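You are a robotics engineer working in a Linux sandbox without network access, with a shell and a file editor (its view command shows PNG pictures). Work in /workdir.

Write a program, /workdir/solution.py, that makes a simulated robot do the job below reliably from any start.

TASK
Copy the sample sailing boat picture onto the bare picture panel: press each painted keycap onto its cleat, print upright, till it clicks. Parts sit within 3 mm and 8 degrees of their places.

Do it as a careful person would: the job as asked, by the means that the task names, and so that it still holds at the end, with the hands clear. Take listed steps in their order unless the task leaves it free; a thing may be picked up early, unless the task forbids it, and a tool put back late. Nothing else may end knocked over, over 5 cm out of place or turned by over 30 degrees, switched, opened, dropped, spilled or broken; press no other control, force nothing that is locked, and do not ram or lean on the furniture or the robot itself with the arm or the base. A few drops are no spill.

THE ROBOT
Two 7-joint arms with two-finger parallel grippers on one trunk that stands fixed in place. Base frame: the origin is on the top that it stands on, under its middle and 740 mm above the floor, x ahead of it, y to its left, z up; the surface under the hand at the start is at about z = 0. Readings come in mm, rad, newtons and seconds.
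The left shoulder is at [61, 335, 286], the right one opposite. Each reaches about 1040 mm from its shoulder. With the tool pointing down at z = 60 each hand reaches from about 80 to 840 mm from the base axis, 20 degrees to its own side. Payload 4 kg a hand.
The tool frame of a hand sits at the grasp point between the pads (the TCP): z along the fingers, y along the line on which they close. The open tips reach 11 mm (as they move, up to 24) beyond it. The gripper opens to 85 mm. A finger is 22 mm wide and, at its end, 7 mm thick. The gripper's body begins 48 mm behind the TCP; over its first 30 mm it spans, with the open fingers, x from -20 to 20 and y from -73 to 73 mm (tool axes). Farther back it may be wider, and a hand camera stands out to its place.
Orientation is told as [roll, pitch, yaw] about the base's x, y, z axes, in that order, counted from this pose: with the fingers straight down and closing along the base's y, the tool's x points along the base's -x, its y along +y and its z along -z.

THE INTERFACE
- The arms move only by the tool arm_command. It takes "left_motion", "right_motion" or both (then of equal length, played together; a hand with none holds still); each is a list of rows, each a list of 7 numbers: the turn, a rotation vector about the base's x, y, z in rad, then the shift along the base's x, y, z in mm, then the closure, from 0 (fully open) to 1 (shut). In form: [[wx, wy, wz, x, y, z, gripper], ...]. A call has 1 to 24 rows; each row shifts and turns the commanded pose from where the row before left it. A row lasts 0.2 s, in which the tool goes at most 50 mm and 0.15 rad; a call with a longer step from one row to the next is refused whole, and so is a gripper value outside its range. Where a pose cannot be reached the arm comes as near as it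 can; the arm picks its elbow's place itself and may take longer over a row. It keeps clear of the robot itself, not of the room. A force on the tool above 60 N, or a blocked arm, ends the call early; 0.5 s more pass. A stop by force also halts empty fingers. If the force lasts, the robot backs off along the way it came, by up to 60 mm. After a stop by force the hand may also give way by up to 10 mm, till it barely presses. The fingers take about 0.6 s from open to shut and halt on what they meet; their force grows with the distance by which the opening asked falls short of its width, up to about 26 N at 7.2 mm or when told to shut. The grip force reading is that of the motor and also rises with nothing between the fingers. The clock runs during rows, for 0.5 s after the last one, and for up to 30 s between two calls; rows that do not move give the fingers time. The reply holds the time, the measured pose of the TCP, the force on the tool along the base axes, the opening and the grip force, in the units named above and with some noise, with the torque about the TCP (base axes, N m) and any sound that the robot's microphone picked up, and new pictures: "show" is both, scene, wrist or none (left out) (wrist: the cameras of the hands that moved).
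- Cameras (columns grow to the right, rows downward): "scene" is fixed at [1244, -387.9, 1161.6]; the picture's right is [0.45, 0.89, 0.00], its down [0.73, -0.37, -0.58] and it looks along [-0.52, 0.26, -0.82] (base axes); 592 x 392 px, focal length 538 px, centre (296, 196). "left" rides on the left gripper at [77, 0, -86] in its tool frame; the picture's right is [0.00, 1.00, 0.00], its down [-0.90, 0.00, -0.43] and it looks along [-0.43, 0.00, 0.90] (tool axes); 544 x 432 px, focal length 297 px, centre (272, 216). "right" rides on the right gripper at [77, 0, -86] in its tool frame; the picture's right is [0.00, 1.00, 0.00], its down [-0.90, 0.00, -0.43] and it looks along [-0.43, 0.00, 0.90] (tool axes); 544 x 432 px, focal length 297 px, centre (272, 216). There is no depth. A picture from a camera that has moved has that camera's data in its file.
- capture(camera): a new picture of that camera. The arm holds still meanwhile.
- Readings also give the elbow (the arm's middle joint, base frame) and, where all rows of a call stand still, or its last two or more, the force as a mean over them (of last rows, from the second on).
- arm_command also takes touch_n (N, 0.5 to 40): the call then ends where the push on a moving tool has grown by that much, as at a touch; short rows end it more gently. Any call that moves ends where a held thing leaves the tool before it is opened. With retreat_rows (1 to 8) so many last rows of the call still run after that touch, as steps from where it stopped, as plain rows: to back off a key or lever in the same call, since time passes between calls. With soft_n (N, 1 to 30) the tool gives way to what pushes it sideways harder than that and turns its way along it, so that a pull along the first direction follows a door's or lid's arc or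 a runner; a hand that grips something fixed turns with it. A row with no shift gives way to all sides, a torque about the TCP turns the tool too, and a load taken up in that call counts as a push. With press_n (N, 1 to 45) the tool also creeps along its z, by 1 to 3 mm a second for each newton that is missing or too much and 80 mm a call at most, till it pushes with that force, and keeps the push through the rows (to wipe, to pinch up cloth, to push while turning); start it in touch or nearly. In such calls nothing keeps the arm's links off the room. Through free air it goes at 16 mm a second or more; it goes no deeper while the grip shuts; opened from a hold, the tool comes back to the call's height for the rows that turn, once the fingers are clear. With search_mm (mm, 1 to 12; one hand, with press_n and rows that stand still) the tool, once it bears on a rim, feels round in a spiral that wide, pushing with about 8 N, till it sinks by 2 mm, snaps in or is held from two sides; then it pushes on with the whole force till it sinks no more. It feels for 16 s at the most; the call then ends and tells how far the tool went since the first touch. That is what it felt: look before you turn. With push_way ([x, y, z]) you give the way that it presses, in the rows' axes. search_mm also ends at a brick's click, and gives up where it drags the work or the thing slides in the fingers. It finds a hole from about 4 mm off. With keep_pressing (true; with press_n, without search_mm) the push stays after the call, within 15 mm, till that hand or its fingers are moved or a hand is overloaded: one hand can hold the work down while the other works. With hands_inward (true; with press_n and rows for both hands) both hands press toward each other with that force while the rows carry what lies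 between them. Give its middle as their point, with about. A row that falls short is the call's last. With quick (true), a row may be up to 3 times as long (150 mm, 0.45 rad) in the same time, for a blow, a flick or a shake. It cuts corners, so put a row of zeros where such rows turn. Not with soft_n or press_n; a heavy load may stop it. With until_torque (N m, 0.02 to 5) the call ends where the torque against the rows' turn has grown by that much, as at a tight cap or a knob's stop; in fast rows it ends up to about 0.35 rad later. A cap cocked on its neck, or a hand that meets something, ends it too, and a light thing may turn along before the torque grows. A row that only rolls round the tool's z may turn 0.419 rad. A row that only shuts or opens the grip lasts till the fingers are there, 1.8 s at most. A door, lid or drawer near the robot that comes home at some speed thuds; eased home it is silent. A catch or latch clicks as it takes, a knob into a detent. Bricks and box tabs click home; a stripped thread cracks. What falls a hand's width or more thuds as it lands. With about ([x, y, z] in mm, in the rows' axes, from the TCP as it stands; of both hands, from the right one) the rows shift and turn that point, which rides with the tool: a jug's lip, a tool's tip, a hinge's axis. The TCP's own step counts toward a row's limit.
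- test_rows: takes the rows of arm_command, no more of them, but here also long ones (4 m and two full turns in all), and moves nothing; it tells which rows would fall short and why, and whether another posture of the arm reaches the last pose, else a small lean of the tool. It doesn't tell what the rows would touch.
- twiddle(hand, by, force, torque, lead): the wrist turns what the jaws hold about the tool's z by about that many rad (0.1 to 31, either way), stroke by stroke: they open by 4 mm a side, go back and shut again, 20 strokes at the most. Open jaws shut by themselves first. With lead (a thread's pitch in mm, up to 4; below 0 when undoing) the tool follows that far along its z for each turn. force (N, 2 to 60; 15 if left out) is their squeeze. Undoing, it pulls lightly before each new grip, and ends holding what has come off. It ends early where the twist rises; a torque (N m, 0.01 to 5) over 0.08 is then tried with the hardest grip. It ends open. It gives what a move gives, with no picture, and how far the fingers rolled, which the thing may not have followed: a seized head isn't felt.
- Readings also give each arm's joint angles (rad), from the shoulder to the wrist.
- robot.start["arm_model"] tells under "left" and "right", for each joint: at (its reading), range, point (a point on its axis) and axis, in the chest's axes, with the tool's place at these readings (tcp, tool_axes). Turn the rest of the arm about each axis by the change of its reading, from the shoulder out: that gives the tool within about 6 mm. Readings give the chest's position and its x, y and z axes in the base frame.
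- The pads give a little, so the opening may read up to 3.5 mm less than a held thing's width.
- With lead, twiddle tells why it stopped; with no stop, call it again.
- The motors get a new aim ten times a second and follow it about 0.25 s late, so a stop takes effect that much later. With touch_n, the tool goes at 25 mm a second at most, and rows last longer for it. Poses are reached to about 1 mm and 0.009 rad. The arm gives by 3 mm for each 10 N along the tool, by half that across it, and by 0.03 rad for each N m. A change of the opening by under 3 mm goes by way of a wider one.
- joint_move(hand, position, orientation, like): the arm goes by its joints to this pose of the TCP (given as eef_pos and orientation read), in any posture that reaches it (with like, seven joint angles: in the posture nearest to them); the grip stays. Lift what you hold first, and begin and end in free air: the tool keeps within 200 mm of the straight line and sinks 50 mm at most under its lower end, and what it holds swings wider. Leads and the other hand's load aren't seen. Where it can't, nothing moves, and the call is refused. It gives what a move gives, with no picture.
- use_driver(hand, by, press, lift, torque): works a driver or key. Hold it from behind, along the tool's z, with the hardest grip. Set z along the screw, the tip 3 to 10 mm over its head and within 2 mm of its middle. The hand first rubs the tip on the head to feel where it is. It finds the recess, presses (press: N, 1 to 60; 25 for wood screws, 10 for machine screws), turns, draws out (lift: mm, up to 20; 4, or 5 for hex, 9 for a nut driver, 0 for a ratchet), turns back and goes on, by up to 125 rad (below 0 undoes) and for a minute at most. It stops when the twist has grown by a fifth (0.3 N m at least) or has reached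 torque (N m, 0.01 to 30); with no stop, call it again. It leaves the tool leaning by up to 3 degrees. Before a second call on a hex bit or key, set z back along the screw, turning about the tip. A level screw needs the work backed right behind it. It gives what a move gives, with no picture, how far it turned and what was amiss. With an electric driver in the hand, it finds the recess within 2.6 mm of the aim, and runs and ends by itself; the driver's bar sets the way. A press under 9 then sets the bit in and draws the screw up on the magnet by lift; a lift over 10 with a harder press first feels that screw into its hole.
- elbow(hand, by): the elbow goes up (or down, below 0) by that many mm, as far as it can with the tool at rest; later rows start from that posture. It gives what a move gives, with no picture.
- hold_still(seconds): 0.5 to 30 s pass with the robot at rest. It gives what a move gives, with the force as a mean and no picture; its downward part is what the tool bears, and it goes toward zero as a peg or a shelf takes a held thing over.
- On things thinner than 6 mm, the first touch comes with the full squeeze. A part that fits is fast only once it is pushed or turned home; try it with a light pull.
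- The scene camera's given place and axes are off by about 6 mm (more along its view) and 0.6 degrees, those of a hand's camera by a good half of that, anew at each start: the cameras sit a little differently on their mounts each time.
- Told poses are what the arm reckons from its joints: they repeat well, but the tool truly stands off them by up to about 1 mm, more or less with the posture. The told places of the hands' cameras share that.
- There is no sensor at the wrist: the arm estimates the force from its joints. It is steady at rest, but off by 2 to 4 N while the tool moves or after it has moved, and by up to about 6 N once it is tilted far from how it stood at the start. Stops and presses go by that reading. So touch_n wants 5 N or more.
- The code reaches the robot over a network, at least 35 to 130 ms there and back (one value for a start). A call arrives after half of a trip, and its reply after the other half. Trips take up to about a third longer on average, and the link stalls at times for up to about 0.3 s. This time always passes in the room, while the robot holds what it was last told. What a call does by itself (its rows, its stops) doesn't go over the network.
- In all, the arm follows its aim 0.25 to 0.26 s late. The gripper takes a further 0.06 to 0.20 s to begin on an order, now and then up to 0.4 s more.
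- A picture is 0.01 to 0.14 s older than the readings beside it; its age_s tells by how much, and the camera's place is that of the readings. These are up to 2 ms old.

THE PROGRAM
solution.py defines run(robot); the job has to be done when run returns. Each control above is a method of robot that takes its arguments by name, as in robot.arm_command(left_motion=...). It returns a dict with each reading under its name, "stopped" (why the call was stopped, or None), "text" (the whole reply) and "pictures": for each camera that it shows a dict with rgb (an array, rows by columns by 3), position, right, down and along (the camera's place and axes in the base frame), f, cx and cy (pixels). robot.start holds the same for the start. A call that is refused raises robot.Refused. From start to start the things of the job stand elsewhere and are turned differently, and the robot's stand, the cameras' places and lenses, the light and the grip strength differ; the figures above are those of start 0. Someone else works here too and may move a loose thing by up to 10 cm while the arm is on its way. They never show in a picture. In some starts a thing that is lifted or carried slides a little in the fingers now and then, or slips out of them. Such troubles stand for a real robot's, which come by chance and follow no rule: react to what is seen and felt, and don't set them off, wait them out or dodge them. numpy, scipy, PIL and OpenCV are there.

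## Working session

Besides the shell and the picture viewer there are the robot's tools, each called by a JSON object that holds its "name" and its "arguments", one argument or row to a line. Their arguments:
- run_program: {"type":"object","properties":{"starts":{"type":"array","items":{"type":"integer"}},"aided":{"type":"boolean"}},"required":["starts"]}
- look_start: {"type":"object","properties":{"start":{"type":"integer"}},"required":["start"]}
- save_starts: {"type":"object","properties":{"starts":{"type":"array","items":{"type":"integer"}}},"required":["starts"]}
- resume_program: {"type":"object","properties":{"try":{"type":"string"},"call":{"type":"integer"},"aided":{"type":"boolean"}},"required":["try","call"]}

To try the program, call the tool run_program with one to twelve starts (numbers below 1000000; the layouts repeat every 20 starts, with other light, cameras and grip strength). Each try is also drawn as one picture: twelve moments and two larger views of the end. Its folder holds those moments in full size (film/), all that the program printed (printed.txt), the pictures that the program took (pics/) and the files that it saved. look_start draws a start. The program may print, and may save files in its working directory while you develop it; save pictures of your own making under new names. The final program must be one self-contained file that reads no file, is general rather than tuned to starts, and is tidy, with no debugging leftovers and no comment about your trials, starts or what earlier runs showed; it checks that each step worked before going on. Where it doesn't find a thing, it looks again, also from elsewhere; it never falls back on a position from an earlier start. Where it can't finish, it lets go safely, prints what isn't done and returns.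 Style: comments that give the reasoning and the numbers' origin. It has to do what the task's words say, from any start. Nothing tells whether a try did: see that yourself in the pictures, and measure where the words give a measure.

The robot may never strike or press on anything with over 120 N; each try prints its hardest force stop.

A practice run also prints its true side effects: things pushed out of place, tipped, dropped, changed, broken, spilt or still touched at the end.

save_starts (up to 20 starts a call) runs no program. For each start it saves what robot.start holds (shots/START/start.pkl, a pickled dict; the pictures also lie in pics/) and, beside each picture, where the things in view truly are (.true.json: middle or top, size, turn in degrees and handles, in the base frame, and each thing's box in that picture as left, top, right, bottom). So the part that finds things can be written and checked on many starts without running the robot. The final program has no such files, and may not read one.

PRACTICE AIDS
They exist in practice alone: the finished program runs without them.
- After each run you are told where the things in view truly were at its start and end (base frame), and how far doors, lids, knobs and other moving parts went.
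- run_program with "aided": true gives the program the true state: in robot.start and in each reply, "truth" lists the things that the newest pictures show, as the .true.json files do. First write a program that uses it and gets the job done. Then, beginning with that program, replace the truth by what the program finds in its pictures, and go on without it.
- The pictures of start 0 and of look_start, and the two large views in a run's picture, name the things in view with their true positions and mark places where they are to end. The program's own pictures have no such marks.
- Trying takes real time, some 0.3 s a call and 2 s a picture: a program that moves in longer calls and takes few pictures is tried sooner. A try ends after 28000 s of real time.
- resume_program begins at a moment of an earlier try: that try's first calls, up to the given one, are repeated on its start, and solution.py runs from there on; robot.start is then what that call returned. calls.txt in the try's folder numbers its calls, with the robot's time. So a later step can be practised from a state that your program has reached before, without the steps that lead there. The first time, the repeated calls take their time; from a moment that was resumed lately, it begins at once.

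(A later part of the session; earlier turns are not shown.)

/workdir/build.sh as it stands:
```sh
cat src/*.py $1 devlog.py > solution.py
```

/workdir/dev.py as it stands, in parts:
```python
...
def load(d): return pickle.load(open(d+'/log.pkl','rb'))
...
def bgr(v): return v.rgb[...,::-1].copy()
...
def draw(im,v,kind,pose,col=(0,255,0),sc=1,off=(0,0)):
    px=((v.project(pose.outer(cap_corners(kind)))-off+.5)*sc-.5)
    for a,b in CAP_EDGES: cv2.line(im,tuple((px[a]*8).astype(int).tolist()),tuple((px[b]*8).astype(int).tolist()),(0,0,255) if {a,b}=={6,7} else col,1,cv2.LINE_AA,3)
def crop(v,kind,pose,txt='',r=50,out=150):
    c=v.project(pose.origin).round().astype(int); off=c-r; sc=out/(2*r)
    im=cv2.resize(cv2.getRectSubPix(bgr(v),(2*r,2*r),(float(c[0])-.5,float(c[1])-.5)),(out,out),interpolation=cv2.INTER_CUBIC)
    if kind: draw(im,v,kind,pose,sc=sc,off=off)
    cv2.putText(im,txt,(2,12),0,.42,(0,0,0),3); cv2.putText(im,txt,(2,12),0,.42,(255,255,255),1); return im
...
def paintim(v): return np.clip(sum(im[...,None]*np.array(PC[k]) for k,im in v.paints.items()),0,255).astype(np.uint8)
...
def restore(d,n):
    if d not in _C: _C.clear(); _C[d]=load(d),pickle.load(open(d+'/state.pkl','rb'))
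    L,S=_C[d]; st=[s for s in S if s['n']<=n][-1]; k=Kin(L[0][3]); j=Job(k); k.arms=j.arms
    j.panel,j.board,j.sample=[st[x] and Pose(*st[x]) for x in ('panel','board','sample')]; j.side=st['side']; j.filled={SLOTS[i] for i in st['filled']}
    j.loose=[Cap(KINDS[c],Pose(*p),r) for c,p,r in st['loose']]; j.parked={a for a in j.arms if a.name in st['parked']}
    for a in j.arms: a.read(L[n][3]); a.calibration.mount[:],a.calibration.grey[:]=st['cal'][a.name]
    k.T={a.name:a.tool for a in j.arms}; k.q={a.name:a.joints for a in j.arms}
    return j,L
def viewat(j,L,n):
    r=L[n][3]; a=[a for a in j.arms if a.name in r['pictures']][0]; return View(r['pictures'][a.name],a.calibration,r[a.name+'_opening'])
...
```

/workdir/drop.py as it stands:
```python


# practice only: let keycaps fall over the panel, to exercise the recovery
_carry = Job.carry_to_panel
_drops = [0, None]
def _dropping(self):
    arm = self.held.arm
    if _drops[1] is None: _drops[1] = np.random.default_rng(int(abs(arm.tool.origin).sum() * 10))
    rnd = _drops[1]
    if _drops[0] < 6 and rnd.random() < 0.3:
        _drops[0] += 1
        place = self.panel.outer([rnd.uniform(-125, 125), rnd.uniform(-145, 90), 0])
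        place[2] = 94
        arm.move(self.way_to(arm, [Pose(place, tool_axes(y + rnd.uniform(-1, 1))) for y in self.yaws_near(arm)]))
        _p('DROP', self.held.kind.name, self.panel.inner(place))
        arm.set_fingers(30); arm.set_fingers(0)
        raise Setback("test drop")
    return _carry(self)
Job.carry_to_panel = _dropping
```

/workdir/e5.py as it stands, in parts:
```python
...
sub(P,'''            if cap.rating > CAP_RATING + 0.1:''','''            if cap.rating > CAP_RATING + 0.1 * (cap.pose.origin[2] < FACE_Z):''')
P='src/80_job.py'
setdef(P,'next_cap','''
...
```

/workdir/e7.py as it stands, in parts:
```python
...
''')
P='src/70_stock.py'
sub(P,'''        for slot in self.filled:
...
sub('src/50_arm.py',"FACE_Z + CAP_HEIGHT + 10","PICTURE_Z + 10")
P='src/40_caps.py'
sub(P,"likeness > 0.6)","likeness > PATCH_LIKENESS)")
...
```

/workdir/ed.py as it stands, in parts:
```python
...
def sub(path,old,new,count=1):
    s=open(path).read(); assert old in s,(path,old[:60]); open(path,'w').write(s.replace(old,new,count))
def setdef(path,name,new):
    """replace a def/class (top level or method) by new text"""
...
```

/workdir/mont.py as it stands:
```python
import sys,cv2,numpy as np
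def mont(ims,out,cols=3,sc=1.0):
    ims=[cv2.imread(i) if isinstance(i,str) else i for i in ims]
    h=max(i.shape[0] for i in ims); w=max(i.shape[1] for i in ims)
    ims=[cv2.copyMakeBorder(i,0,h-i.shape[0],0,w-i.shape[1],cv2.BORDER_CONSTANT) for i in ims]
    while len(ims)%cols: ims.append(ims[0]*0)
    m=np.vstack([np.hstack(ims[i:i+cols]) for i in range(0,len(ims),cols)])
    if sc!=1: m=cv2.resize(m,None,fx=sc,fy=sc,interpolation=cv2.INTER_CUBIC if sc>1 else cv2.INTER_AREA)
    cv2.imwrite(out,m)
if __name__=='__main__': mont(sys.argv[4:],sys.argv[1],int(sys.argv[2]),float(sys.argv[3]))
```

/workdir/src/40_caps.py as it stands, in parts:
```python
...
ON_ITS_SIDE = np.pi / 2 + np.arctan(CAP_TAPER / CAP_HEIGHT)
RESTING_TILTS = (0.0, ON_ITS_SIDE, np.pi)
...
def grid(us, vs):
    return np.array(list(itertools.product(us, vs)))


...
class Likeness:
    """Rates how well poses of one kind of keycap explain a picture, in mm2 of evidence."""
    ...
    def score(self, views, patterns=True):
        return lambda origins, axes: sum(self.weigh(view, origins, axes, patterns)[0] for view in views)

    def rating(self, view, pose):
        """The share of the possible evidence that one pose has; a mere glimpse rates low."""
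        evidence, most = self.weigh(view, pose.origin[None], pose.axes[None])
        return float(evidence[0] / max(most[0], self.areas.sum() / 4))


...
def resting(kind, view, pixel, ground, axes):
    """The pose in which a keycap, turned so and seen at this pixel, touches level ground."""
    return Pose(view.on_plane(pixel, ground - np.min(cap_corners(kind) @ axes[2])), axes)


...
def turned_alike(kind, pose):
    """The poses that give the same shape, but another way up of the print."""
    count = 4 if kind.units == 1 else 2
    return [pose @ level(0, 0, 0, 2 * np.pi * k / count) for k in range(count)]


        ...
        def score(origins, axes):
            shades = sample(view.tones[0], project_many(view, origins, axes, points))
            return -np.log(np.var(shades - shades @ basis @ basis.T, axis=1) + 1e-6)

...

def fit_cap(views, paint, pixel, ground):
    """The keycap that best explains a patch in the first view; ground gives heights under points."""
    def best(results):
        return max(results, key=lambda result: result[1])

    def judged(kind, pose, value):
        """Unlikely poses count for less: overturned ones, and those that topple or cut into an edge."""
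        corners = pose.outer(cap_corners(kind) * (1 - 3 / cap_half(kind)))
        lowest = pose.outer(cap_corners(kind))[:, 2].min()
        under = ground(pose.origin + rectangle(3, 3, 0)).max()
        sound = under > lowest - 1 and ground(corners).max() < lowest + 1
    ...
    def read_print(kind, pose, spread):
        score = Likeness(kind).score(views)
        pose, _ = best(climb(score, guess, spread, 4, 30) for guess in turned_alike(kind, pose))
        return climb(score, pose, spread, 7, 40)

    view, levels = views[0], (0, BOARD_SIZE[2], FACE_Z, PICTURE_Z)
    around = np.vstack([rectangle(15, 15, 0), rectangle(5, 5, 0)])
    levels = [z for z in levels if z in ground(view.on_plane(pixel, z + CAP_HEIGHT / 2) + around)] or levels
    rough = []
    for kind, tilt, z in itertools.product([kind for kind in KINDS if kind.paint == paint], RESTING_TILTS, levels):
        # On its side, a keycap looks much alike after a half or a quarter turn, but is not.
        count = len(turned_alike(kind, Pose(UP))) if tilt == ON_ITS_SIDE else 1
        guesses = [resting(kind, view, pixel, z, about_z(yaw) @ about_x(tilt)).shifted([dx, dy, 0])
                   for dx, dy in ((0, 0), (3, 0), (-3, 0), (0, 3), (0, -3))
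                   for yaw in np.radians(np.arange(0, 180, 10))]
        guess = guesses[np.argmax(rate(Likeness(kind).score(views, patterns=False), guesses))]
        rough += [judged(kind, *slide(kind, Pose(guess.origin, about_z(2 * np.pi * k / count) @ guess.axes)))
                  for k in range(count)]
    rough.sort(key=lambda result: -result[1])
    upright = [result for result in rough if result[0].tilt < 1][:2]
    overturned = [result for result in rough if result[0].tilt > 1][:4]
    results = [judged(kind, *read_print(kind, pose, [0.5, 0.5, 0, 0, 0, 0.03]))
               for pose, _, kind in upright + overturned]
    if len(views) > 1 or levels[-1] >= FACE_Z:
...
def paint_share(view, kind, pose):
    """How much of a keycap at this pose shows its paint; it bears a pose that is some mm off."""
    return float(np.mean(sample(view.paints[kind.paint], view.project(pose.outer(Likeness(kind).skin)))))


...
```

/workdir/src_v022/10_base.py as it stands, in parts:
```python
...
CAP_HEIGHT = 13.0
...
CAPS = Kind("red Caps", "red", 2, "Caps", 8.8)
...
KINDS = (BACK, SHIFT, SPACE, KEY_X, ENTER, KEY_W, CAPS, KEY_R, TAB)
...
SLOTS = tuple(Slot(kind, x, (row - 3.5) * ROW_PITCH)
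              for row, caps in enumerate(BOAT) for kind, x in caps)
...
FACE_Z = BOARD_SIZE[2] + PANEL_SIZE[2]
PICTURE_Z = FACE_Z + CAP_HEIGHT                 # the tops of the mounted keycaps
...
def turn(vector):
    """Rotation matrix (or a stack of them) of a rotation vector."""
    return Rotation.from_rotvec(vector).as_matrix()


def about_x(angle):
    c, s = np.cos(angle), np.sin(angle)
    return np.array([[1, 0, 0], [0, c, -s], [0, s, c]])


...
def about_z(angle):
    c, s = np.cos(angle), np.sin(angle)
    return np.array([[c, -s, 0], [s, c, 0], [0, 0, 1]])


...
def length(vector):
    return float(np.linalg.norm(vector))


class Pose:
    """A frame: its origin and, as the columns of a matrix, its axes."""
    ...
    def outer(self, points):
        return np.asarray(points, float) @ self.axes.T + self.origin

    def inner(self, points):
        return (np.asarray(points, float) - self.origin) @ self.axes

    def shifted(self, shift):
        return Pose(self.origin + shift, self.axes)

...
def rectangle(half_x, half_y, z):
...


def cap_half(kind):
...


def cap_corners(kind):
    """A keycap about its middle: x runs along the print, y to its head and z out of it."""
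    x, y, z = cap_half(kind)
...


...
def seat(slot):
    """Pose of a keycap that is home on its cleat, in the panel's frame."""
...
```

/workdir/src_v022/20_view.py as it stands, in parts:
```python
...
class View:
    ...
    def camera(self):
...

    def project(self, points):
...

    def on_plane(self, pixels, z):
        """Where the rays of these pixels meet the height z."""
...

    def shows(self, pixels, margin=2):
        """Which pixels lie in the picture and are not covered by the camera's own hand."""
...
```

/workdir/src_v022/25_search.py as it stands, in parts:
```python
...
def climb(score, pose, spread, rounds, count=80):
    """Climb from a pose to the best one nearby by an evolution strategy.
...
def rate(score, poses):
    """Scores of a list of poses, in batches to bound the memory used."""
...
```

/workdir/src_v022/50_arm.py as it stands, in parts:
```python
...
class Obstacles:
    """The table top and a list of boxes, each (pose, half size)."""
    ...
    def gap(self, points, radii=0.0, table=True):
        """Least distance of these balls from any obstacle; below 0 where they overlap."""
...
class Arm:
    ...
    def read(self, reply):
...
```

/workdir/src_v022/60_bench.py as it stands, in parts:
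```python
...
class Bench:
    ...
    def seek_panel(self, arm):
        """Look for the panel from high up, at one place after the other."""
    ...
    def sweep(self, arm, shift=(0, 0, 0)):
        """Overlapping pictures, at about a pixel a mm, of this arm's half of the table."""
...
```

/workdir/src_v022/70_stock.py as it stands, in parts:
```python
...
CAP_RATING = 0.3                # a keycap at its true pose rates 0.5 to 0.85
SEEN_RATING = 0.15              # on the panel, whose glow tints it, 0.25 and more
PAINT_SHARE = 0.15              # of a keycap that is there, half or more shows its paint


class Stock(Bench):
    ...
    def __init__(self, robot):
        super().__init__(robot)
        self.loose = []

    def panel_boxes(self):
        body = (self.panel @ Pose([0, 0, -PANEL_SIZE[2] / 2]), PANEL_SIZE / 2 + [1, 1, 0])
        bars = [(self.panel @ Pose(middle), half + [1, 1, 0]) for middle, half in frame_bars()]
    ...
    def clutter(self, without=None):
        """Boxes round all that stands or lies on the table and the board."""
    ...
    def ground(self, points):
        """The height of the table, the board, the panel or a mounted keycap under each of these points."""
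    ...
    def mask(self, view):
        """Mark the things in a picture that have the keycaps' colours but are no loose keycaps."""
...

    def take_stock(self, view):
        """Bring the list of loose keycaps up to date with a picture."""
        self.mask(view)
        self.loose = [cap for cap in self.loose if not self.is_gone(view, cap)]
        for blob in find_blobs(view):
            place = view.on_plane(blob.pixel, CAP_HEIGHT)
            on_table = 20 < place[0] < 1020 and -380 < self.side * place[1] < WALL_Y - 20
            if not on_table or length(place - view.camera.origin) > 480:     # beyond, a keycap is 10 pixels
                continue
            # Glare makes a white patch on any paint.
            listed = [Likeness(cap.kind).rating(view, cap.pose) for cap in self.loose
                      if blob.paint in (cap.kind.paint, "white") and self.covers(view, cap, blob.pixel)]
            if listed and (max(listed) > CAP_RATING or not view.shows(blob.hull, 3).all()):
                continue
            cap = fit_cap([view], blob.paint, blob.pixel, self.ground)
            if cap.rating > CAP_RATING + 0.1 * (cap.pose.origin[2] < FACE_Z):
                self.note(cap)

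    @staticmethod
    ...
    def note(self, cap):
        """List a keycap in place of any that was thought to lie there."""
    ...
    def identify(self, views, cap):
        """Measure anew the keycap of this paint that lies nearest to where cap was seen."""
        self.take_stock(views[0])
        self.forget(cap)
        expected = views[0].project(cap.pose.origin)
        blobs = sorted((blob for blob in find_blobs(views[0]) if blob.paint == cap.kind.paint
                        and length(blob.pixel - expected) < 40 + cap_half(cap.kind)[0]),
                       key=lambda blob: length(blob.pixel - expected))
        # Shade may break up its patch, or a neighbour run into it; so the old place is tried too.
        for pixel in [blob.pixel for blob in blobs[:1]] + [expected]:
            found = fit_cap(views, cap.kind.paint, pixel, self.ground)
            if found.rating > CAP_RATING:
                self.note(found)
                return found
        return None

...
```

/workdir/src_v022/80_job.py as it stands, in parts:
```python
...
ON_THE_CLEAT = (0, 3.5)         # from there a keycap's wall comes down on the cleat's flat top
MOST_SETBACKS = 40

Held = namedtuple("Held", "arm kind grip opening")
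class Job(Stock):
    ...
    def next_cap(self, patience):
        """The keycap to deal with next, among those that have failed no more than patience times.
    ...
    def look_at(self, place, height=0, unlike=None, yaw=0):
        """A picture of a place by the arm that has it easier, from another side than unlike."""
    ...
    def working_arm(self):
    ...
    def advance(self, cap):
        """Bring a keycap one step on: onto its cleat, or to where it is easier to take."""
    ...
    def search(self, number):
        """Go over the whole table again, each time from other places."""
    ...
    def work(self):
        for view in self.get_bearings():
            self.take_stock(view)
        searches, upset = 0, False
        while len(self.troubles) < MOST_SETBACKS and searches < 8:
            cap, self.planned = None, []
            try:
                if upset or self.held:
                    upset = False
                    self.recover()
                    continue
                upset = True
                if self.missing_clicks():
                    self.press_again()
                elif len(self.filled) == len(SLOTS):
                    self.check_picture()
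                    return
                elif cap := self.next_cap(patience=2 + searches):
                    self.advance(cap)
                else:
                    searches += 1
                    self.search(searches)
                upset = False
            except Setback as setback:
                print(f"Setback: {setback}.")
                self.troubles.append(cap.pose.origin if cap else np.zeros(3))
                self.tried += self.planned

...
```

```bash
cd /workdir && python - <<'EOF'
exec(open('ed.py').read())
f='src/40_caps.py'
sub(f,'''def fit_cap(views, paint, pixel, ground):
    """The keycap that best explains a patch in the first view; ground gives heights under points."""
''','''def fit_cap(views, paint, pixel, ground, scope=3):
    """The keycap that best explains a patch in the first view, with its middle within scope of it.

    ground gives the heights under points.
    """
''')
sub(f,'''    rough = []
    for kind, tilt, z in itertools.product([kind for kind in KINDS if kind.paint == paint], RESTING_TILTS, levels):
''','''    steps = range(-scope, scope + 1, 3)
    shifts = [np.r_[shift, 0] for shift in grid(steps, steps) if length(shift) <= scope]
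    kinds, rough = [kind for kind in KINDS if kind.paint == paint], []
    for kind, tilt, z in itertools.product(kinds, RESTING_TILTS, levels):
''')
sub(f,'''        guesses = [resting(kind, view, pixel, z, about_z(yaw) @ about_x(tilt)).shifted([dx, dy, 0])
                   for dx, dy in ((0, 0), (3, 0), (-3, 0), (0, 3), (0, -3))
                   for yaw in np.radians(np.arange(0, 180, 10))]
''','''        turned = [resting(kind, view, pixel, z, about_z(yaw) @ about_x(tilt))
                  for yaw in np.radians(np.arange(0, 180, 10))]
        guesses = [pose.shifted(shift) for pose in turned for shift in shifts]
''')
f='src/70_stock.py'
setdef(f,'is_gone','''    def is_mounted(self, view, cap):
        """Whether, as this view has it, a keycap may well be one of those on their cleats."""
        pixel = view.project(cap.pose.origin)
        place = self.panel.inner(view.on_plane(pixel, FACE_Z + CAP_HEIGHT / 2))
        return cap.pose.tilt < 0.3 and any(
            slot.kind == cap.kind and length(place - seat(slot).origin) < 6 for slot in self.filled)

    def is_gone(self, view, cap):
        """Whether a listed keycap is not to be seen where it should be."""
        pixels = view.project(cap.pose.outer(cap_corners(cap.kind)))
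        sight = np.linspace(cap.pose.origin, view.camera.origin, 40)
        return (view.shows(pixels).all() and Obstacles(self.clutter(cap)).gap(sight) > 0
                and paint_share(view, cap.kind, cap.pose) < PAINT_SHARE)

    def is_short_of(self, paint):
        return (sum(cap.kind.paint == paint for cap in [*self.loose, *self.filled])
                < sum(slot.kind.paint == paint for slot in SLOTS))''')
sub(f,'''        self.loose = [cap for cap in self.loose if not self.is_gone(view, cap)]
''','''        self.loose = [cap for cap in self.loose if not (self.is_gone(view, cap) or self.is_mounted(view, cap))]
''')
sub(f,'''            cap = fit_cap([view], blob.paint, blob.pixel, self.ground)
            if cap.rating > CAP_RATING + 0.1 * (cap.pose.origin[2] < FACE_Z):
                self.note(cap)
''','''            # The patch may be just a part of a lost keycap, or two that touch; then its middle is off.
            for scope in (3, 15) if self.is_short_of(blob.paint) else (3,):
                cap = fit_cap([view], blob.paint, blob.pixel, self.ground, scope)
                least = CAP_RATING + 0.1 * (cap.pose.origin[2] < FACE_Z)
                if cap.rating > least and not self.is_mounted(view, cap):
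                    self.note(cap)
                    break
''')
sub(f,'''            if found.rating > CAP_RATING:
''','''            if found.rating > CAP_RATING and not all(self.is_mounted(view, found) for view in views):
''')
EOF
cat > t33.py <<'EOF'
# take_stock on given pictures with an emptied list of this paint
exec(open('dev.py').read())
ims=[]
for a in sys.argv[1:]:
    d,n=a.split(':'); d='runs/'+d
    for n in map(int,n.split(',')):
        j,L=restore(d,n); v=viewat(j,L,n); j.loose=[]; t0=time.time(); _fc=fit_cap
        def fit_cap(*a,f=_fc):
            c=f(*a)
            if c.pose.origin[2]>FACE_Z or c.rating<.5: print('   ',a[-1],a[2].round(),c.kind.name,c.pose.origin.round(),'%.0f r%.2f'%(np.degrees(c.pose.tilt),c.rating))
            return c
        j.take_stock(v); fit_cap=_fc
        print(d[5:],n,'%.0fs'%(time.time()-t0),[(t['centre'],t['tilt']) for t in L[n][3].get('truth',[0])[1:] if t['tilt']>5 or t['centre'][2]>40])
        im=bgr(v); [draw(im,v,c.kind,c.pose) for c in j.loose]; ims.append(np.vstack([im[:330,60:490],paintim(v)[:330,60:490]]))
cv2.imwrite('m.png',np.hstack(ims))
EOF
python t33.py 021_start34:593 021_start42:126,565
```

```text
    3 [269. 161.] red Caps [482. -48.  52.] 32 r0.21
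    15 [269. 161.] red Caps [482. -48.  52.] 33 r0.21
    3 [302. 124.] brown space bar [484. -26.  44.] 6 r0.28
021_start34 593 8s [([526.0, 227.0, 8.0], 100), ([484.0, -49.0, 50.0], 85)]
    3 [538. 320.] red R [758. 217.   6.] 0 r0.26
    15 [538. 320.] red R [758. 218.   6.] 0 r0.26
    3 [247. 188.] red Caps [ 623. -135.   16.] 180 r0.38
021_start42 126 4s []
    3 [433. 190.] red R [513.  48.  41.] 56 r0.31
    3 [293. 173.] brown X [502. -69.  39.] 100 r0.16
    15 [293. 173.] brown X [502. -69.  39.] 100 r0.16
    3 [241. 160.] brown X [ 496. -115.   38.] 107 r-0.21
    15 [241. 160.] brown X [ 493. -115.   37.] 107 r-0.23
    3 [307. 401.] white Enter [823. -31.  16.] 0 r0.48
021_start42 565 15s [([345.0, 34.0, 16.0], 180)]
```

View /workdir/m.png

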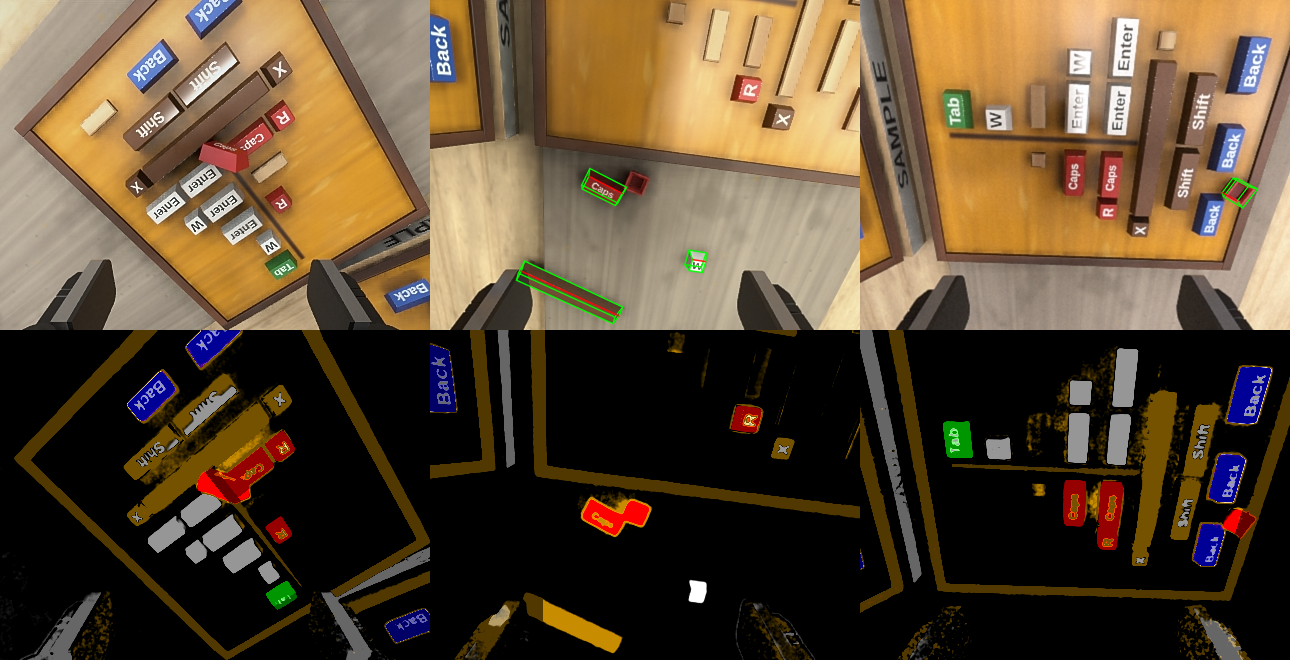

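```bash
cd /workdir && cat > t34.py <<'EOF'
exec(open('dev.py').read())
j,L=restore('runs/021_start34',593); v=viewat(j,L,593); j.mask(v); K=CAPS
print([t for t in L[593][3]['truth'] if t['centre'][2]==50])
px=np.array([269.,161]); R=[]
for tilt in (0,ON_ITS_SIDE,np.pi):
  for yaw in np.radians(np.arange(0,360,30)):
    p=resting(K,v,px,PICTURE_Z-2,about_z(yaw)@about_x(tilt))
    p,val=climb(Likeness(K).score([v],False),p,[2,2,1,.15,.15,.15],15,80)
    p,val2=climb(Likeness(K).score([v]),p,[.5,.5,.5,.04,.04,.04],8,40)
    R.append((val2,val,np.degrees(tilt),np.degrees(yaw),p))
R.sort(key=lambda r:-r[0])
for r in R[:6]: print(np.round(r[:4]),r[4].origin,np.degrees([r[4].yaw,r[4].tilt]),Likeness(K).rating(v,r[4]))
cv2.imwrite('m.png',np.hstack([crop(v,None,R[0][4],r=40,out=240)]+[crop(v,K,r[4],r=40,out=240) for r in R[:4]]))
print([z for z in (0,9,31,44) if z in j.ground(v.on_plane(px,z+6.5)+np.vstack([rectangle(15, 15, 0), rectangle(5, 5, 0)]))])
EOF
python t34.py
```

```text
[{'name': 'wide painted keycap', 'centre': [484.0, -49.0, 50.0], 'size': [37.0, 18.0, 13.0], 'yaw': -46.0, 'tilt': 85, 'foot_top_z': [31.0, 70.0]}]
[302. 307. 100. 240.] [480.27 -52.05  44.7 ] [-53.51  72.66] 0.3552411986113646
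[300. 339.   0. 330.] [482.34 -48.22  50.7 ] [-47.57  33.5 ] 0.2066850968469866
[299. 338.   0. 120.] [482.34 -48.52  50.51] [133.7   34.81] 0.20706765269416746
[298. 339.   0. 150.] [482.26 -48.61  50.12] [133.98  35.15] 0.20687487631409693
[297. 338.   0. 300.] [482.44 -48.23  50.94] [-47.39  34.48] 0.20579866753724957
[282. 279. 100. 300.] [481.43 -48.68  50.77] [-57.74  85.37] 0.3193995297278012
[31, 44]
```

View /workdir/m.png

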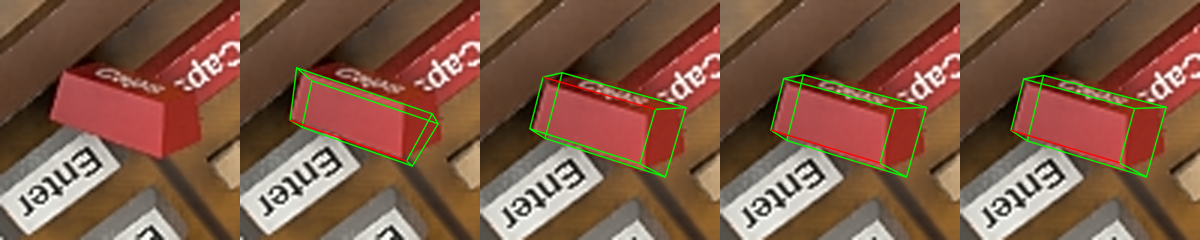

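```bash
cd /workdir && cat > t34.py <<'EOF'
exec(open('dev.py').read())
j,L=restore('runs/021_start34',593); v=viewat(j,L,593); j.mask(v); K=CAPS
px=np.array([269.,161]); ims=[]
for seed in range(5):
    R=[]; t0=time.time(); rnd=np.random.default_rng(seed); N=4000
    G=[Pose(v.on_plane(px,rnd.uniform(38,54))+np.r_[rnd.normal(0,2,2),0],a) for a in Rotation.random(N,random_state=seed).as_matrix()]
    for rank,i in enumerate(np.argsort(-rate(Likeness(K).score([v],False),G))[:12]):
        p,val=climb(Likeness(K).score([v],False),G[i],[1.5,1.5,2.5,.2,.2,.1],12,60)
        p,val2=max((climb(Likeness(K).score([v]),q,[.5,.5,.5,.04,.04,.04],8,40) for q in turned_alike(K,p)),key=lambda r:r[1])
        R.append((val2,val,rank,p))
    R.sort(key=lambda r:-r[0])
    print([np.round(r[:3]).tolist() for r in R[:4]],R[0][3].origin,np.degrees([R[0][3].yaw,R[0][3].tilt]),'%.2f'%Likeness(K).rating(v,R[0][3]),'%.1fs'%(time.time()-t0))
    ims.append(crop(v,K,R[0][3],r=40,out=240))
cv2.imwrite('m.png',np.hstack(ims))
EOF
python t34.py; cat t23.py
```

```text
[[292.0, 296.0, 3.0], [271.0, 267.0, 10.0], [268.0, 264.0, 5.0], [255.0, 297.0, 4.0]] [482.23 -49.05  55.94] [136.11  72.66] 0.34 1.1s
[[322.0, 315.0, 9.0], [246.0, 244.0, 7.0], [246.0, 242.0, 11.0], [244.0, 241.0, 6.0]] [478.69 -53.49  35.31] [130.5   72.87] 0.37 1.2s
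[[312.0, 311.0, 7.0], [302.0, 309.0, 0.0], [298.0, 302.0, 9.0], [280.0, 293.0, 3.0]] [481.6  -51.16  41.54] [-43.26  98.28] 0.36 1.0s
[[254.0, 296.0, 11.0], [246.0, 243.0, 5.0], [234.0, 229.0, 7.0], [233.0, 231.0, 9.0]] [482.01 -49.13  44.53] [138.92  33.49] 0.18 1.1s
[[285.0, 261.0, 8.0], [280.0, 283.0, 3.0], [260.0, 256.0, 5.0], [245.0, 241.0, 2.0]] [480.66 -50.48  48.63] [-43.    72.82] 0.34 1.1s
# regression of fit_cap on cases.pkl
exec(open('dev.py').read())
C=pickle.load(open('cases.pkl','rb')); ims=[]; t0=time.time(); E=[]
for k,c in C.items():
    if len(sys.argv)>1 and not eval(sys.argv[1]): continue
    j,V,kind,px=case(c); cap=fit_cap(V,kind.paint,px,j.ground); t=c['t']; e=cap.pose.origin-t['centre']; tilt=np.degrees(cap.pose.tilt)
    dy=np.degrees(wrap(cap.pose.yaw-np.radians(t['yaw']))) if t['tilt']<60 else 0
    if kind in(SPACE,KEY_X): dy=(dy+90)%180-90
    E.append(e)
    if length(e)>2.2 or abs(tilt-t['tilt'])>5 or cap.rating<0.42 or abs(dy)>6 or cap.kind!=kind:
        print(k,cap.kind.name,e.round(1),'tilt %.0f/%d dyaw %.0f r %.2f'%(tilt,t['tilt'],dy,cap.rating))
        ims+=[crop(v,cap.kind,cap.pose,str(k[1]),r=int(max(45,2.4*cap_half(kind)[0])),out=280) for v in V]
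print(len(E),np.std(E,0),'%.1f s each'%((time.time()-t0)/len(E)))
if ims: ims=ims[:16]; ims+=[ims[0]*0]*(-len(ims)%4); cv2.imwrite('m.png',np.vstack([np.hstack(ims[i:i+4]) for i in range(0,len(ims),4)]))
```

```bash
cd /workdir && cat > t35.py <<'EOF'
exec(open('dev.py').read())
j,L=restore('runs/021_start34',593); v=viewat(j,L,593); j.mask(v); K=CAPS
off=v.project(np.array([480.27,-52.05,44.7])).round()-40
P=np.array([(50,120),(163,158),(63,70),(162,102),(80,63),(178,88),(202,140)])/3+off-.33
C=cap_corners(K)
for idx in ([0,1,4,5,7,6,2],[2,3,6,7,5,4,0]):
    ok,r,t=cv2.solvePnP(C[idx],P,np.array([[v.focal,0,v.centre[0]],[0,v.focal,v.centre[1]],[0,0,1]]),None,flags=cv2.SOLVEPNP_SQPNP)
    p=v.camera@Pose(t[:,0],turn(r[:,0])); print(p.origin,np.degrees([p.yaw,p.tilt,np.arcsin(p.axes[2,0])]))
    p,val=climb(Likeness(K).score([v]),p,[.5,.5,.5,.04,.04,.04],8,40); print(val,rate(Likeness(K).score([v],False),[p]),Likeness(K).rating(v,p),p.origin)
EOF
python t35.py
```

```text
[482.23 -50.21  39.76] [-45.58  83.21  34.32]
398.51428705989207 [312.16] 0.3496457896818218 [483.4  -50.33  41.4 ]
[482.23 -50.21  39.76] [134.42  83.21 -34.32]
362.5794676222765 [303.04] 0.31375566097790053 [483.39 -50.22  40.84]
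```

```bash
cd /workdir && cat src/60_bench.py
```

```text
# ---------------------------------------------------------------------------------------------
# Getting about at the bench
# ---------------------------------------------------------------------------------------------

WALL_Y = 450.0                  # the wall behind the sample, at the table's long edge
CAMERA = np.array([77.0, 0.0, -86.0])       # tool frame
IN_SIGHT = np.array([18.0, 0.0, 70.0])      # tool frame: mid-picture, 165 mm from the camera
PANEL_RATING = 0.4              # the true pose rates 0.5 to 0.8, a wrong one under 0.3


class Bench:
    """The two arms and the large things among which they move."""

    def __init__(self, robot):
        self.robot = robot
        self.arms = [Arm(robot, "left"), Arm(robot, "right")]
        self.parked = set()
        self.panel = self.sample = self.board = None
        self.side = 0               # +1 where the sample and the wall are on the left
        self.filled = set()

    def other(self, arm):
        return self.arms[arm is self.arms[0]]

    def tall_boxes(self):
        """The sample, its easel, the wall, and the robot's post and feet."""
        boxes = [(Pose([0, 0, 450]), [55, 55, 450])]
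        boxes += [(Pose(arm.shoulder * [1, 1, 0]), [48, 48, 200]) for arm in self.arms]
        if not self.side:
            return boxes
        if self.sample:
            picture, half_width = self.sample, PANEL_SIZE[0] / 2 + 3
        else:       # not seen yet: keep off all of the place beyond the panel's head
            picture = self.panel @ Pose([0, 235, SAMPLE_Z - FACE_Z], about_x(SAMPLE_SLOPE))
            half_width = 160
        foot = level(*picture.origin[:2], 0, picture.yaw)
        return boxes + [(picture @ Pose([0, 0, -5]), [half_width, PANEL_SIZE[1] / 2 + 3, 20]),
                        (foot @ Pose([0, 15, 0]), [half_width, 102, 28]),
                        (foot @ Pose([0, 60, 0]), [half_width - 20, 50, 130]),
                        (Pose([0, self.side * (WALL_Y + 100), 0]), [2000, 100, 2000])]

    def room(self, arm):
        """What is in the way of an arm's travel; before a parked arm sets out, the other one parks."""
        other = self.other(arm)
        joints = self.parking(other) if arm in self.parked and other not in self.parked else other.joints
        return Obstacles(self.tall_boxes() + other.boxes(joints))

    @staticmethod
    def parking(arm):
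        """Upper arm upright and hand pointing ahead, high over the sample and the other arm's wrist."""
        return np.array([0.1, 0.1, 0, 1.25, 0, 0.85, np.clip(arm.joints[6], -2.6, 2.6)])

    def posture(self, arm, goal, then=()):
        """Joints that hold the hand aloft over a goal and can go on to it and beyond; or None."""
        room = self.room(arm)
        poses = [arm.aloft(goal), goal, *then]
        if not all(arm.reaches(pose) and room.hand_gap(pose, HAND_BALLS) > 0 for pose in poses):
            return None
        return next((joints for joints in arm.postures(poses[0]) if arm.slack(joints, room).min() > 6
                     and arm.foresee(steps_along(poses), room, joints) is not None), None)

    def routes(self, arm, posture):
        """Postures that lead to this one: none, or one over the middle of the bench."""
        yield [posture]
        for x, y, z in ((470, 60, 200), (330, 150, 260), (440, 200, 400), (420, -60, 150)):
            hub = next(arm.postures(Pose([x, y * arm.side, z], FINGERS_DOWN)))
            for part in (0.5, 0, 1):        # the hand turns half and half, after the hub, or before it
                yield [np.r_[hub[:6], arm.joints[6] + part * (posture[6] - arm.joints[6])], posture]

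    def is_easy(self, arm, steps, then=()):
        """Whether the arm can follow these steps and poses, and ends neither cramped nor twisted."""
        room = self.room(arm)
        joints = arm.foresee(steps + steps_along([steps[-1], *then]), room, arm.joints)
        return (joints is not None and abs(joints[2]) < max(1.0, abs(arm.joints[2]) + 0.1)
                and arm.slack(joints, room).min() > LEEWAY)

    def straight_way(self, arm, goal, then):
        """Steps up, across and down to a goal, or None."""
        if arm.tool.near(goal, 15, 0.25):
            steps = steps_between(arm.tool, goal)
        else:
            steps = steps_along([arm.tool, arm.aloft(arm.tool), arm.aloft(goal), goal])
        return steps if self.is_easy(arm, steps, then) else None

    def curved_way(self, arm, posture, goal, then=()):
        """Steps to a goal through a posture over it, or None.

        Rows along the joints' own way come first. They leave the elbow to the robot; where that
        will not do, the arm goes to the posture by its joints at once, and the steps start there.
        """
        for route in self.routes(arm, posture):
            curve = [arm.aloft(arm.chain(joints)[0]) for joints in arm.arc([arm.joints, *route])]
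            steps = steps_along([arm.tool, arm.aloft(arm.tool), *curve, goal])
            if self.is_easy(arm, steps, then):
                return steps
        return steps_between(arm.tool, goal) if self.swing_to(arm, posture) else None

    def swing_to(self, arm, posture):
        """Get into a posture by the joints, if need be from higher up; tells if that worked."""
        room, height = self.room(arm), arm.aloft(arm.tool).origin[2]
        for route, rise in itertools.product(self.routes(arm, posture), (5, 35, 80)):
            steps = steps_between(arm.tool, arm.tool.shifted(max(height + rise - arm.tool.origin[2], 0) * UP))
            start = arm.foresee(steps, room, arm.joints)
            if start is not None and arm.can_swing([start, *route], room):
                arm.move(steps)
                if all(arm.swing(joints) for joints in route):
                    return True
        return False

    def way_to(self, arm, goals, then=()):
        """Steps to the first of these goals that the arm can get to, and from there through then."""
        for goal in itertools.islice(filter(arm.reaches, goals), 40):
            steps = self.straight_way(arm, goal, then)
            if not steps and (posture := self.posture(arm, goal, then)) is not None:
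                steps = self.curved_way(arm, posture, goal, then)
            if steps:
                return steps
        raise Setback(f"no way for the {arm.name} arm")

    def yaws_near(self, arm, count=12):
        """Yaws all round, those nearest to the hand's own first."""
        turns = sorted(wrap(np.arange(count) * 2 * np.pi / count), key=abs)
        return tool_angles(arm.tool.axes)[0] + np.array(turns)

    def park(self, arm):
        if arm not in self.parked:
            posture = self.parking(arm)
            steps = self.curved_way(arm, posture, arm.chain(posture)[0])
            if not steps:
                raise Setback(f"no way to park the {arm.name} arm")
            arm.move(steps)
            self.parked.add(arm)

    def engage(self, arm):
        """One arm works at a time."""
        self.park(self.other(arm))
        self.parked.discard(arm)

    def look_from(self, arm, goals, then=()):
        self.engage(arm)
        return arm.look(self.way_to(arm, goals, then), FULL_OPENING)

    def sight_poses(self, arm, point, yaws):
        """Poses from which the hand camera sees a point close up, the most upright first.

        The hand leans toward the shoulder for a far point, and away from it for a near one.
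        """
        out = (point - arm.shoulder) * [1, 1, 0]
        hinge = np.cross(out, UP) / length(out) * (1 if length(out) > 450 else -1)
        for lean, yaw in itertools.product((0, 0.25, 0.45, 0.6, 0.75), yaws):
            axes = turn(lean * hinge) @ tool_axes(yaw)
            pose = Pose(point - axes @ IN_SIGHT, axes)
            pose = pose.shifted(UP * max(0, 72 + 40 * lean - pose.origin[2]))   # clear of the panel
            ray = point - pose.outer(CAMERA)
            if arm.reaches(pose) and ray[2] < -0.6 * length(ray):               # not too flat
                yield pose

    def find_panel(self, views):
        panel, rating = spot_panel(views, self.filled)
        if rating > PANEL_RATING:
            self.panel = panel
        return rating > PANEL_RATING

    def seek_panel(self, arm):
        """Look for the panel from high up, at one place after the other."""
        self.engage(arm)
        for x, y in ((500, 0), (400, 60), (620, -60), (620, 60), (400, -60)):
            view = arm.look(self.way_to(arm, [Pose([x, y, 300], tool_axes(yaw)) for yaw in self.yaws_near(arm)]))
            if self.find_panel([view]):
                return
        raise Setback("the panel was not found")

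    def track_panel(self, view, filled):
        """Measure the panel anew: it lies loose, and pressing shifts it a little."""
        panel, rating = climb(panel_score([view], filled), self.panel, [3, 3, 0, 0, 0, 0.015], 5, 40)
        if rating < PANEL_RATING:
            return False
        self.panel, _ = fit_outlines([view], panel, panel_solids(filled), (4, 2, 2))
        return True

    def circle_panel(self, arm):
        """Pictures of the cleats from four sides, places and heights."""
        views, seen = [], []
        for place in ([-45, -45, 100], [45, -45, 135], [45, 10, 100], [-45, 10, 135]):
            yaws = [yaw for yaw in self.yaws_near(arm, 4)
                    if all(abs(wrap(yaw - old)) > 0.5 for old in seen)]
            views.append(self.look_from(arm, [Pose(self.panel.outer(place), tool_axes(yaw))
                                              for yaw in [*yaws, *self.yaws_near(arm, 8)[1:]]]))
            seen.append(tool_angles(arm.tool.axes)[0])
        return views

    def calibrate(self, arm):
        """Find how the hand camera sits on its mount; gives the arm's pictures of the table.

        An error of the mount turns with the hand while the panel stays, so both can be told.
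        """
        for _ in range(3):
            close, wide = self.circle_panel(arm), self.sweep(arm)
            panel, _ = climb(panel_score(close, self.filled), self.panel, [5, 5, 0, 0, 0, 0.02], 6, 40)
            panel, share = fit_outlines(close + wide[1:4], panel, panel_solids(self.filled),
                                        (9, 6, 4, 2, 2), calibrate=True)
            if share > 0.6:         # 0.8 is usual
                self.panel = panel
                return wide
            arm.calibration.mount[:] = 0
            self.seek_panel(arm)
        raise Setback(f"the {arm.name} camera's pictures of the panel do not agree")

    def find_board(self, views):
        """Find the grey board, and by it each hand camera's colour cast."""
        board, rating = spot_board(views, self.panel, self.side)
        if rating < PANEL_RATING:
            return False
        self.board = board
        flat = grid(np.linspace(-380, 380, 60), np.linspace(-140, 140, 20))
        points = board.outer(np.c_[flat, np.zeros(len(flat))])
        points = points[np.abs(self.panel.inner(points)[:, 0]) > 170]
        for arm in self.arms:
            own = [(view, view.project(points)) for view in views if view.grey is arm.calibration.grey]
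            arm.calibration.grey[:] = np.median(np.vstack(
                [sample(np.dstack(view.tones[1:]), pixels)[view.shows(pixels)] for view, pixels in own]), 0)
        return True

    def get_bearings(self):
        """Find the large things and calibrate the cameras; gives pictures of the whole table."""
        views = [View(picture, Calibration(), None if name == "scene" else FULL_OPENING)
                 for name, picture in self.robot.start["pictures"].items()]
        if not self.find_panel(views):
            self.seek_panel(min(self.arms, key=lambda arm: abs(arm.tool.origin[1])))
        self.side = 1 if np.cos(self.panel.yaw) > 0 else -1     # the panel's head is toward the sample
        self.find_sample()
        arms = self.arms[::-self.side]
        views = [view for arm in arms for view in self.calibrate(arm)]
        if not self.find_board(views):
            views = [view for arm in arms for view in self.sweep(arm, [0, 0, 50])]
            if not self.find_board(views):
                raise Setback("the work board was not found")
        return views

    def find_sample(self):
        arm = self.arms[self.side > 0]
        facing = tool_axes(self.side * np.pi / 2, -0.45)
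        for x, y, z in ((0, 90, 250), (-60, 40, 280), (60, 0, 280)):
            place = [self.panel.origin[0] + x, self.side * y, z]
            view = self.look_from(arm, [Pose(place, facing)])
            sample_pose, rating = spot_sample(view, self.side)
            if rating > PANEL_RATING:
                self.sample = sample_pose
                return view
        raise Setback("the sample was not found")

    def sweep(self, arm, shift=(0, 0, 0)):
        """Overlapping pictures, at about a pixel a mm, of this arm's half of the table."""
        y = (110 if arm.side == self.side else 170) * arm.side
        stations = [Pose(np.add([x, y, 200], shift), tool_axes(0, pitch))
                    for x, pitch in ((200, 0.1), (350, 0), (500, 0), (650, -0.05), (770, -0.25))]
        return [self.look_from(arm, [pose, pose.shifted([-40, 0, 0])]) for pose in stations[::-1]]
```

```bash
cd /workdir && python - <<'EOF'
exec(open('ed.py').read())
f='src/70_stock.py'
sub(f,'''PAINT_SHARE = 0.15              # of a keycap that is there, half or more shows its paint
''','''PAINT_SHARE = 0.15              # of a keycap that is there, a quarter or more shows its paint
''')
sub(f,'''        self.loose = []

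    def panel_boxes''','''        self.loose = []
        self.searches = 0           # how often the table has been gone over for missing ones

    def panel_boxes''')
sub(f,'''    def take_stock(self, view):''','''    def convinces(self, views, cap, least):
        """Whether a fit shows a loose keycap; off the panel it has to rate better than least.

        One that has tumbled among the mounted ones fits poorly, so each search makes do with less.
        """
        if cap.pose.origin[2] > FACE_Z:
            least = max(CAP_RATING - 0.05 * self.searches * self.is_short_of(cap.kind.paint), SEEN_RATING)
        return cap.rating > least and not all(self.is_mounted(view, cap) for view in views)

    def take_stock(self, view):''')
sub(f,'''                least = CAP_RATING + 0.1 * (cap.pose.origin[2] < FACE_Z)
                if cap.rating > least and not self.is_mounted(view, cap):
''','''                if self.convinces([view], cap, CAP_RATING + 0.1):
''')
sub(f,'''            if found.rating > CAP_RATING and not all(self.is_mounted(view, found) for view in views):
''','''            if self.convinces(views, found, CAP_RATING):
''')
f='src/80_job.py'
sub(f,'MOST_SETBACKS = 40\n','MOST_STEPS, MOST_SEARCHES = 120, 8      # without setbacks the job takes under 30 steps\n')
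setdef(f,'search','''    def search(self):
        """Go over the panel and the whole table again, each time from other places."""
        self.searches += 1
        self.seek_panel(self.working_arm())
        self.take_stock(self.look_at(self.panel.origin, height=110, yaw=self.searches))
        shift = ([-50, 0, 20], [40, 40, -30], [0, -40, 50])[self.searches % 3]
        for arm in sorted(self.arms, key=lambda arm: arm in self.parked):
            for view in self.sweep(arm, shift):
                self.take_stock(view)''')
sub(f,'''        searches, upset = 0, False
        while len(self.troubles) < MOST_SETBACKS and searches < 8:
''','''        upset = False
        for _ in range(MOST_STEPS):
''')
sub(f,'''                elif cap := self.next_cap(patience=2 + searches):
                    self.advance(cap)
                else:
                    searches += 1
                    self.search(searches)
''','''                elif cap := self.next_cap(patience=2 + self.searches):
                    self.advance(cap)
                elif self.searches < MOST_SEARCHES:
                    self.search()
                else:
                    return
''')
EOF
python lint.py
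cat > t36.py <<'EOF'
# first stock from the sweeps: phantoms / misses
exec(open('dev.py').read())
for d in sorted(glob.glob(sys.argv[1])):
    S=pickle.load(open(d+'/state.pkl','rb')); n=next((s['n'] for s in S if s['loose']),None)
    if n is None: continue
    j,L=restore(d,n); old=j.loose; j.loose=[]; t0=time.time()
    for i in range(n+1):
        if L[i][0]=='sweep' and L[i][3].get('pictures'): j.take_stock(viewat(j,L,i))
    print(d[5:],len(old),len(j.loose),'%.0fs'%(time.time()-t0),[(c.kind.name,c.pose.origin.round(),round(c.rating,2)) for c in j.loose if all(length(c.pose.origin-o.pose.origin)>8 for o in old)],flush=True)
EOF
(timeout 570 python t36.py 'runs/022_*' > a.txt 2>&1 &) ; timeout 570 python t27.py 'runs/022_*'; sleep 20; cat a.txt
```

```text
undefined []
attr undefined ['EDGE_STEPS', 'PRINT_WORTH', 'EDGE_WORTH']
once only ['__matmul__']
long lines 11 max 117
022_start63 0.4s 1 ['#277 brown space bar [514.  27.  37.] r0.22']
022_start65 0.9s 1 ['#217 brown Shift [488.  64.  54.] r0.25']
022_start67 0.6s 0 []
022_start71 0.5s 1 ['#129 brown X [467. -16.  44.] r0.21']
022_start74 0.6s 0 []
022_start78 0.6s 2 ['#128 brown space bar [519.  28.  42.] r0.22', '#342 brown space bar [506.  26.  36.] r0.28']
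022_start63 19 19 20s []
022_start65 19 19 22s []
022_start67 19 19 15s []
022_start71 19 19 18s []
022_start74 19 19 9s []
```

```bash
cd /workdir && python - <<'EOF'
exec(open('ed.py').read())
f='src/70_stock.py'
setdef(f,'is_mounted','''    def is_mounted(self, view, cap):
        """Whether, as this view has it, a keycap may well be one of those on their cleats."""
        place = self.panel.inner(view.on_plane(view.project(cap.pose.origin), FACE_Z + CAP_HEIGHT / 2))
        return cap.pose.tilt < 0.3 and any(
            np.all(np.abs(place - seat(slot).origin) < 0.7 * cap_half(slot.kind))
            for slot in self.filled if slot.kind == cap.kind)''')
setdef(f,'convinces','''    def convinces(self, views, cap, least):
        """Whether a fit shows a loose keycap; off the panel it has to rate better than least.

        One that has tumbled among the mounted ones fits poorly; so while it stays missing, each
        search from the third on makes do with less there.
        """
        if cap.pose.origin[2] > FACE_Z:
            allowance = 0.05 * max(self.searches - 2, 0) * self.is_short_of(cap.kind.paint)
            least = max(CAP_RATING - allowance, SEEN_RATING)
        return cap.rating > least and not all(self.is_mounted(view, cap) for view in views)''')
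EOF
grep -c " search " runs/02[02]_*/trace.txt | tr '\n' ' '; timeout 570 python t23.py | tail -12; sh build.sh drop.py
```

```text
runs/020_start22/trace.txt:0 runs/020_start25/trace.txt:0 runs/020_start29/trace.txt:0 runs/020_start30/trace.txt:0 runs/020_start31/trace.txt:0 runs/020_start32/trace.txt:0 runs/020_start33/trace.txt:0 runs/020_start37/trace.txt:0 runs/020_start39/trace.txt:0 runs/022_start63/trace.txt:0 runs/022_start65/trace.txt:0 runs/022_start67/trace.txt:0 runs/022_start71/trace.txt:0 runs/022_start74/trace.txt:0 runs/022_start78/trace.txt:0 ('019_start8', 457) blue Back [-1.3  2.   0.1] tilt 1/0 dyaw 1 r 0.70
67 [0.67 0.71 0.3 ] 2.0 s each
```

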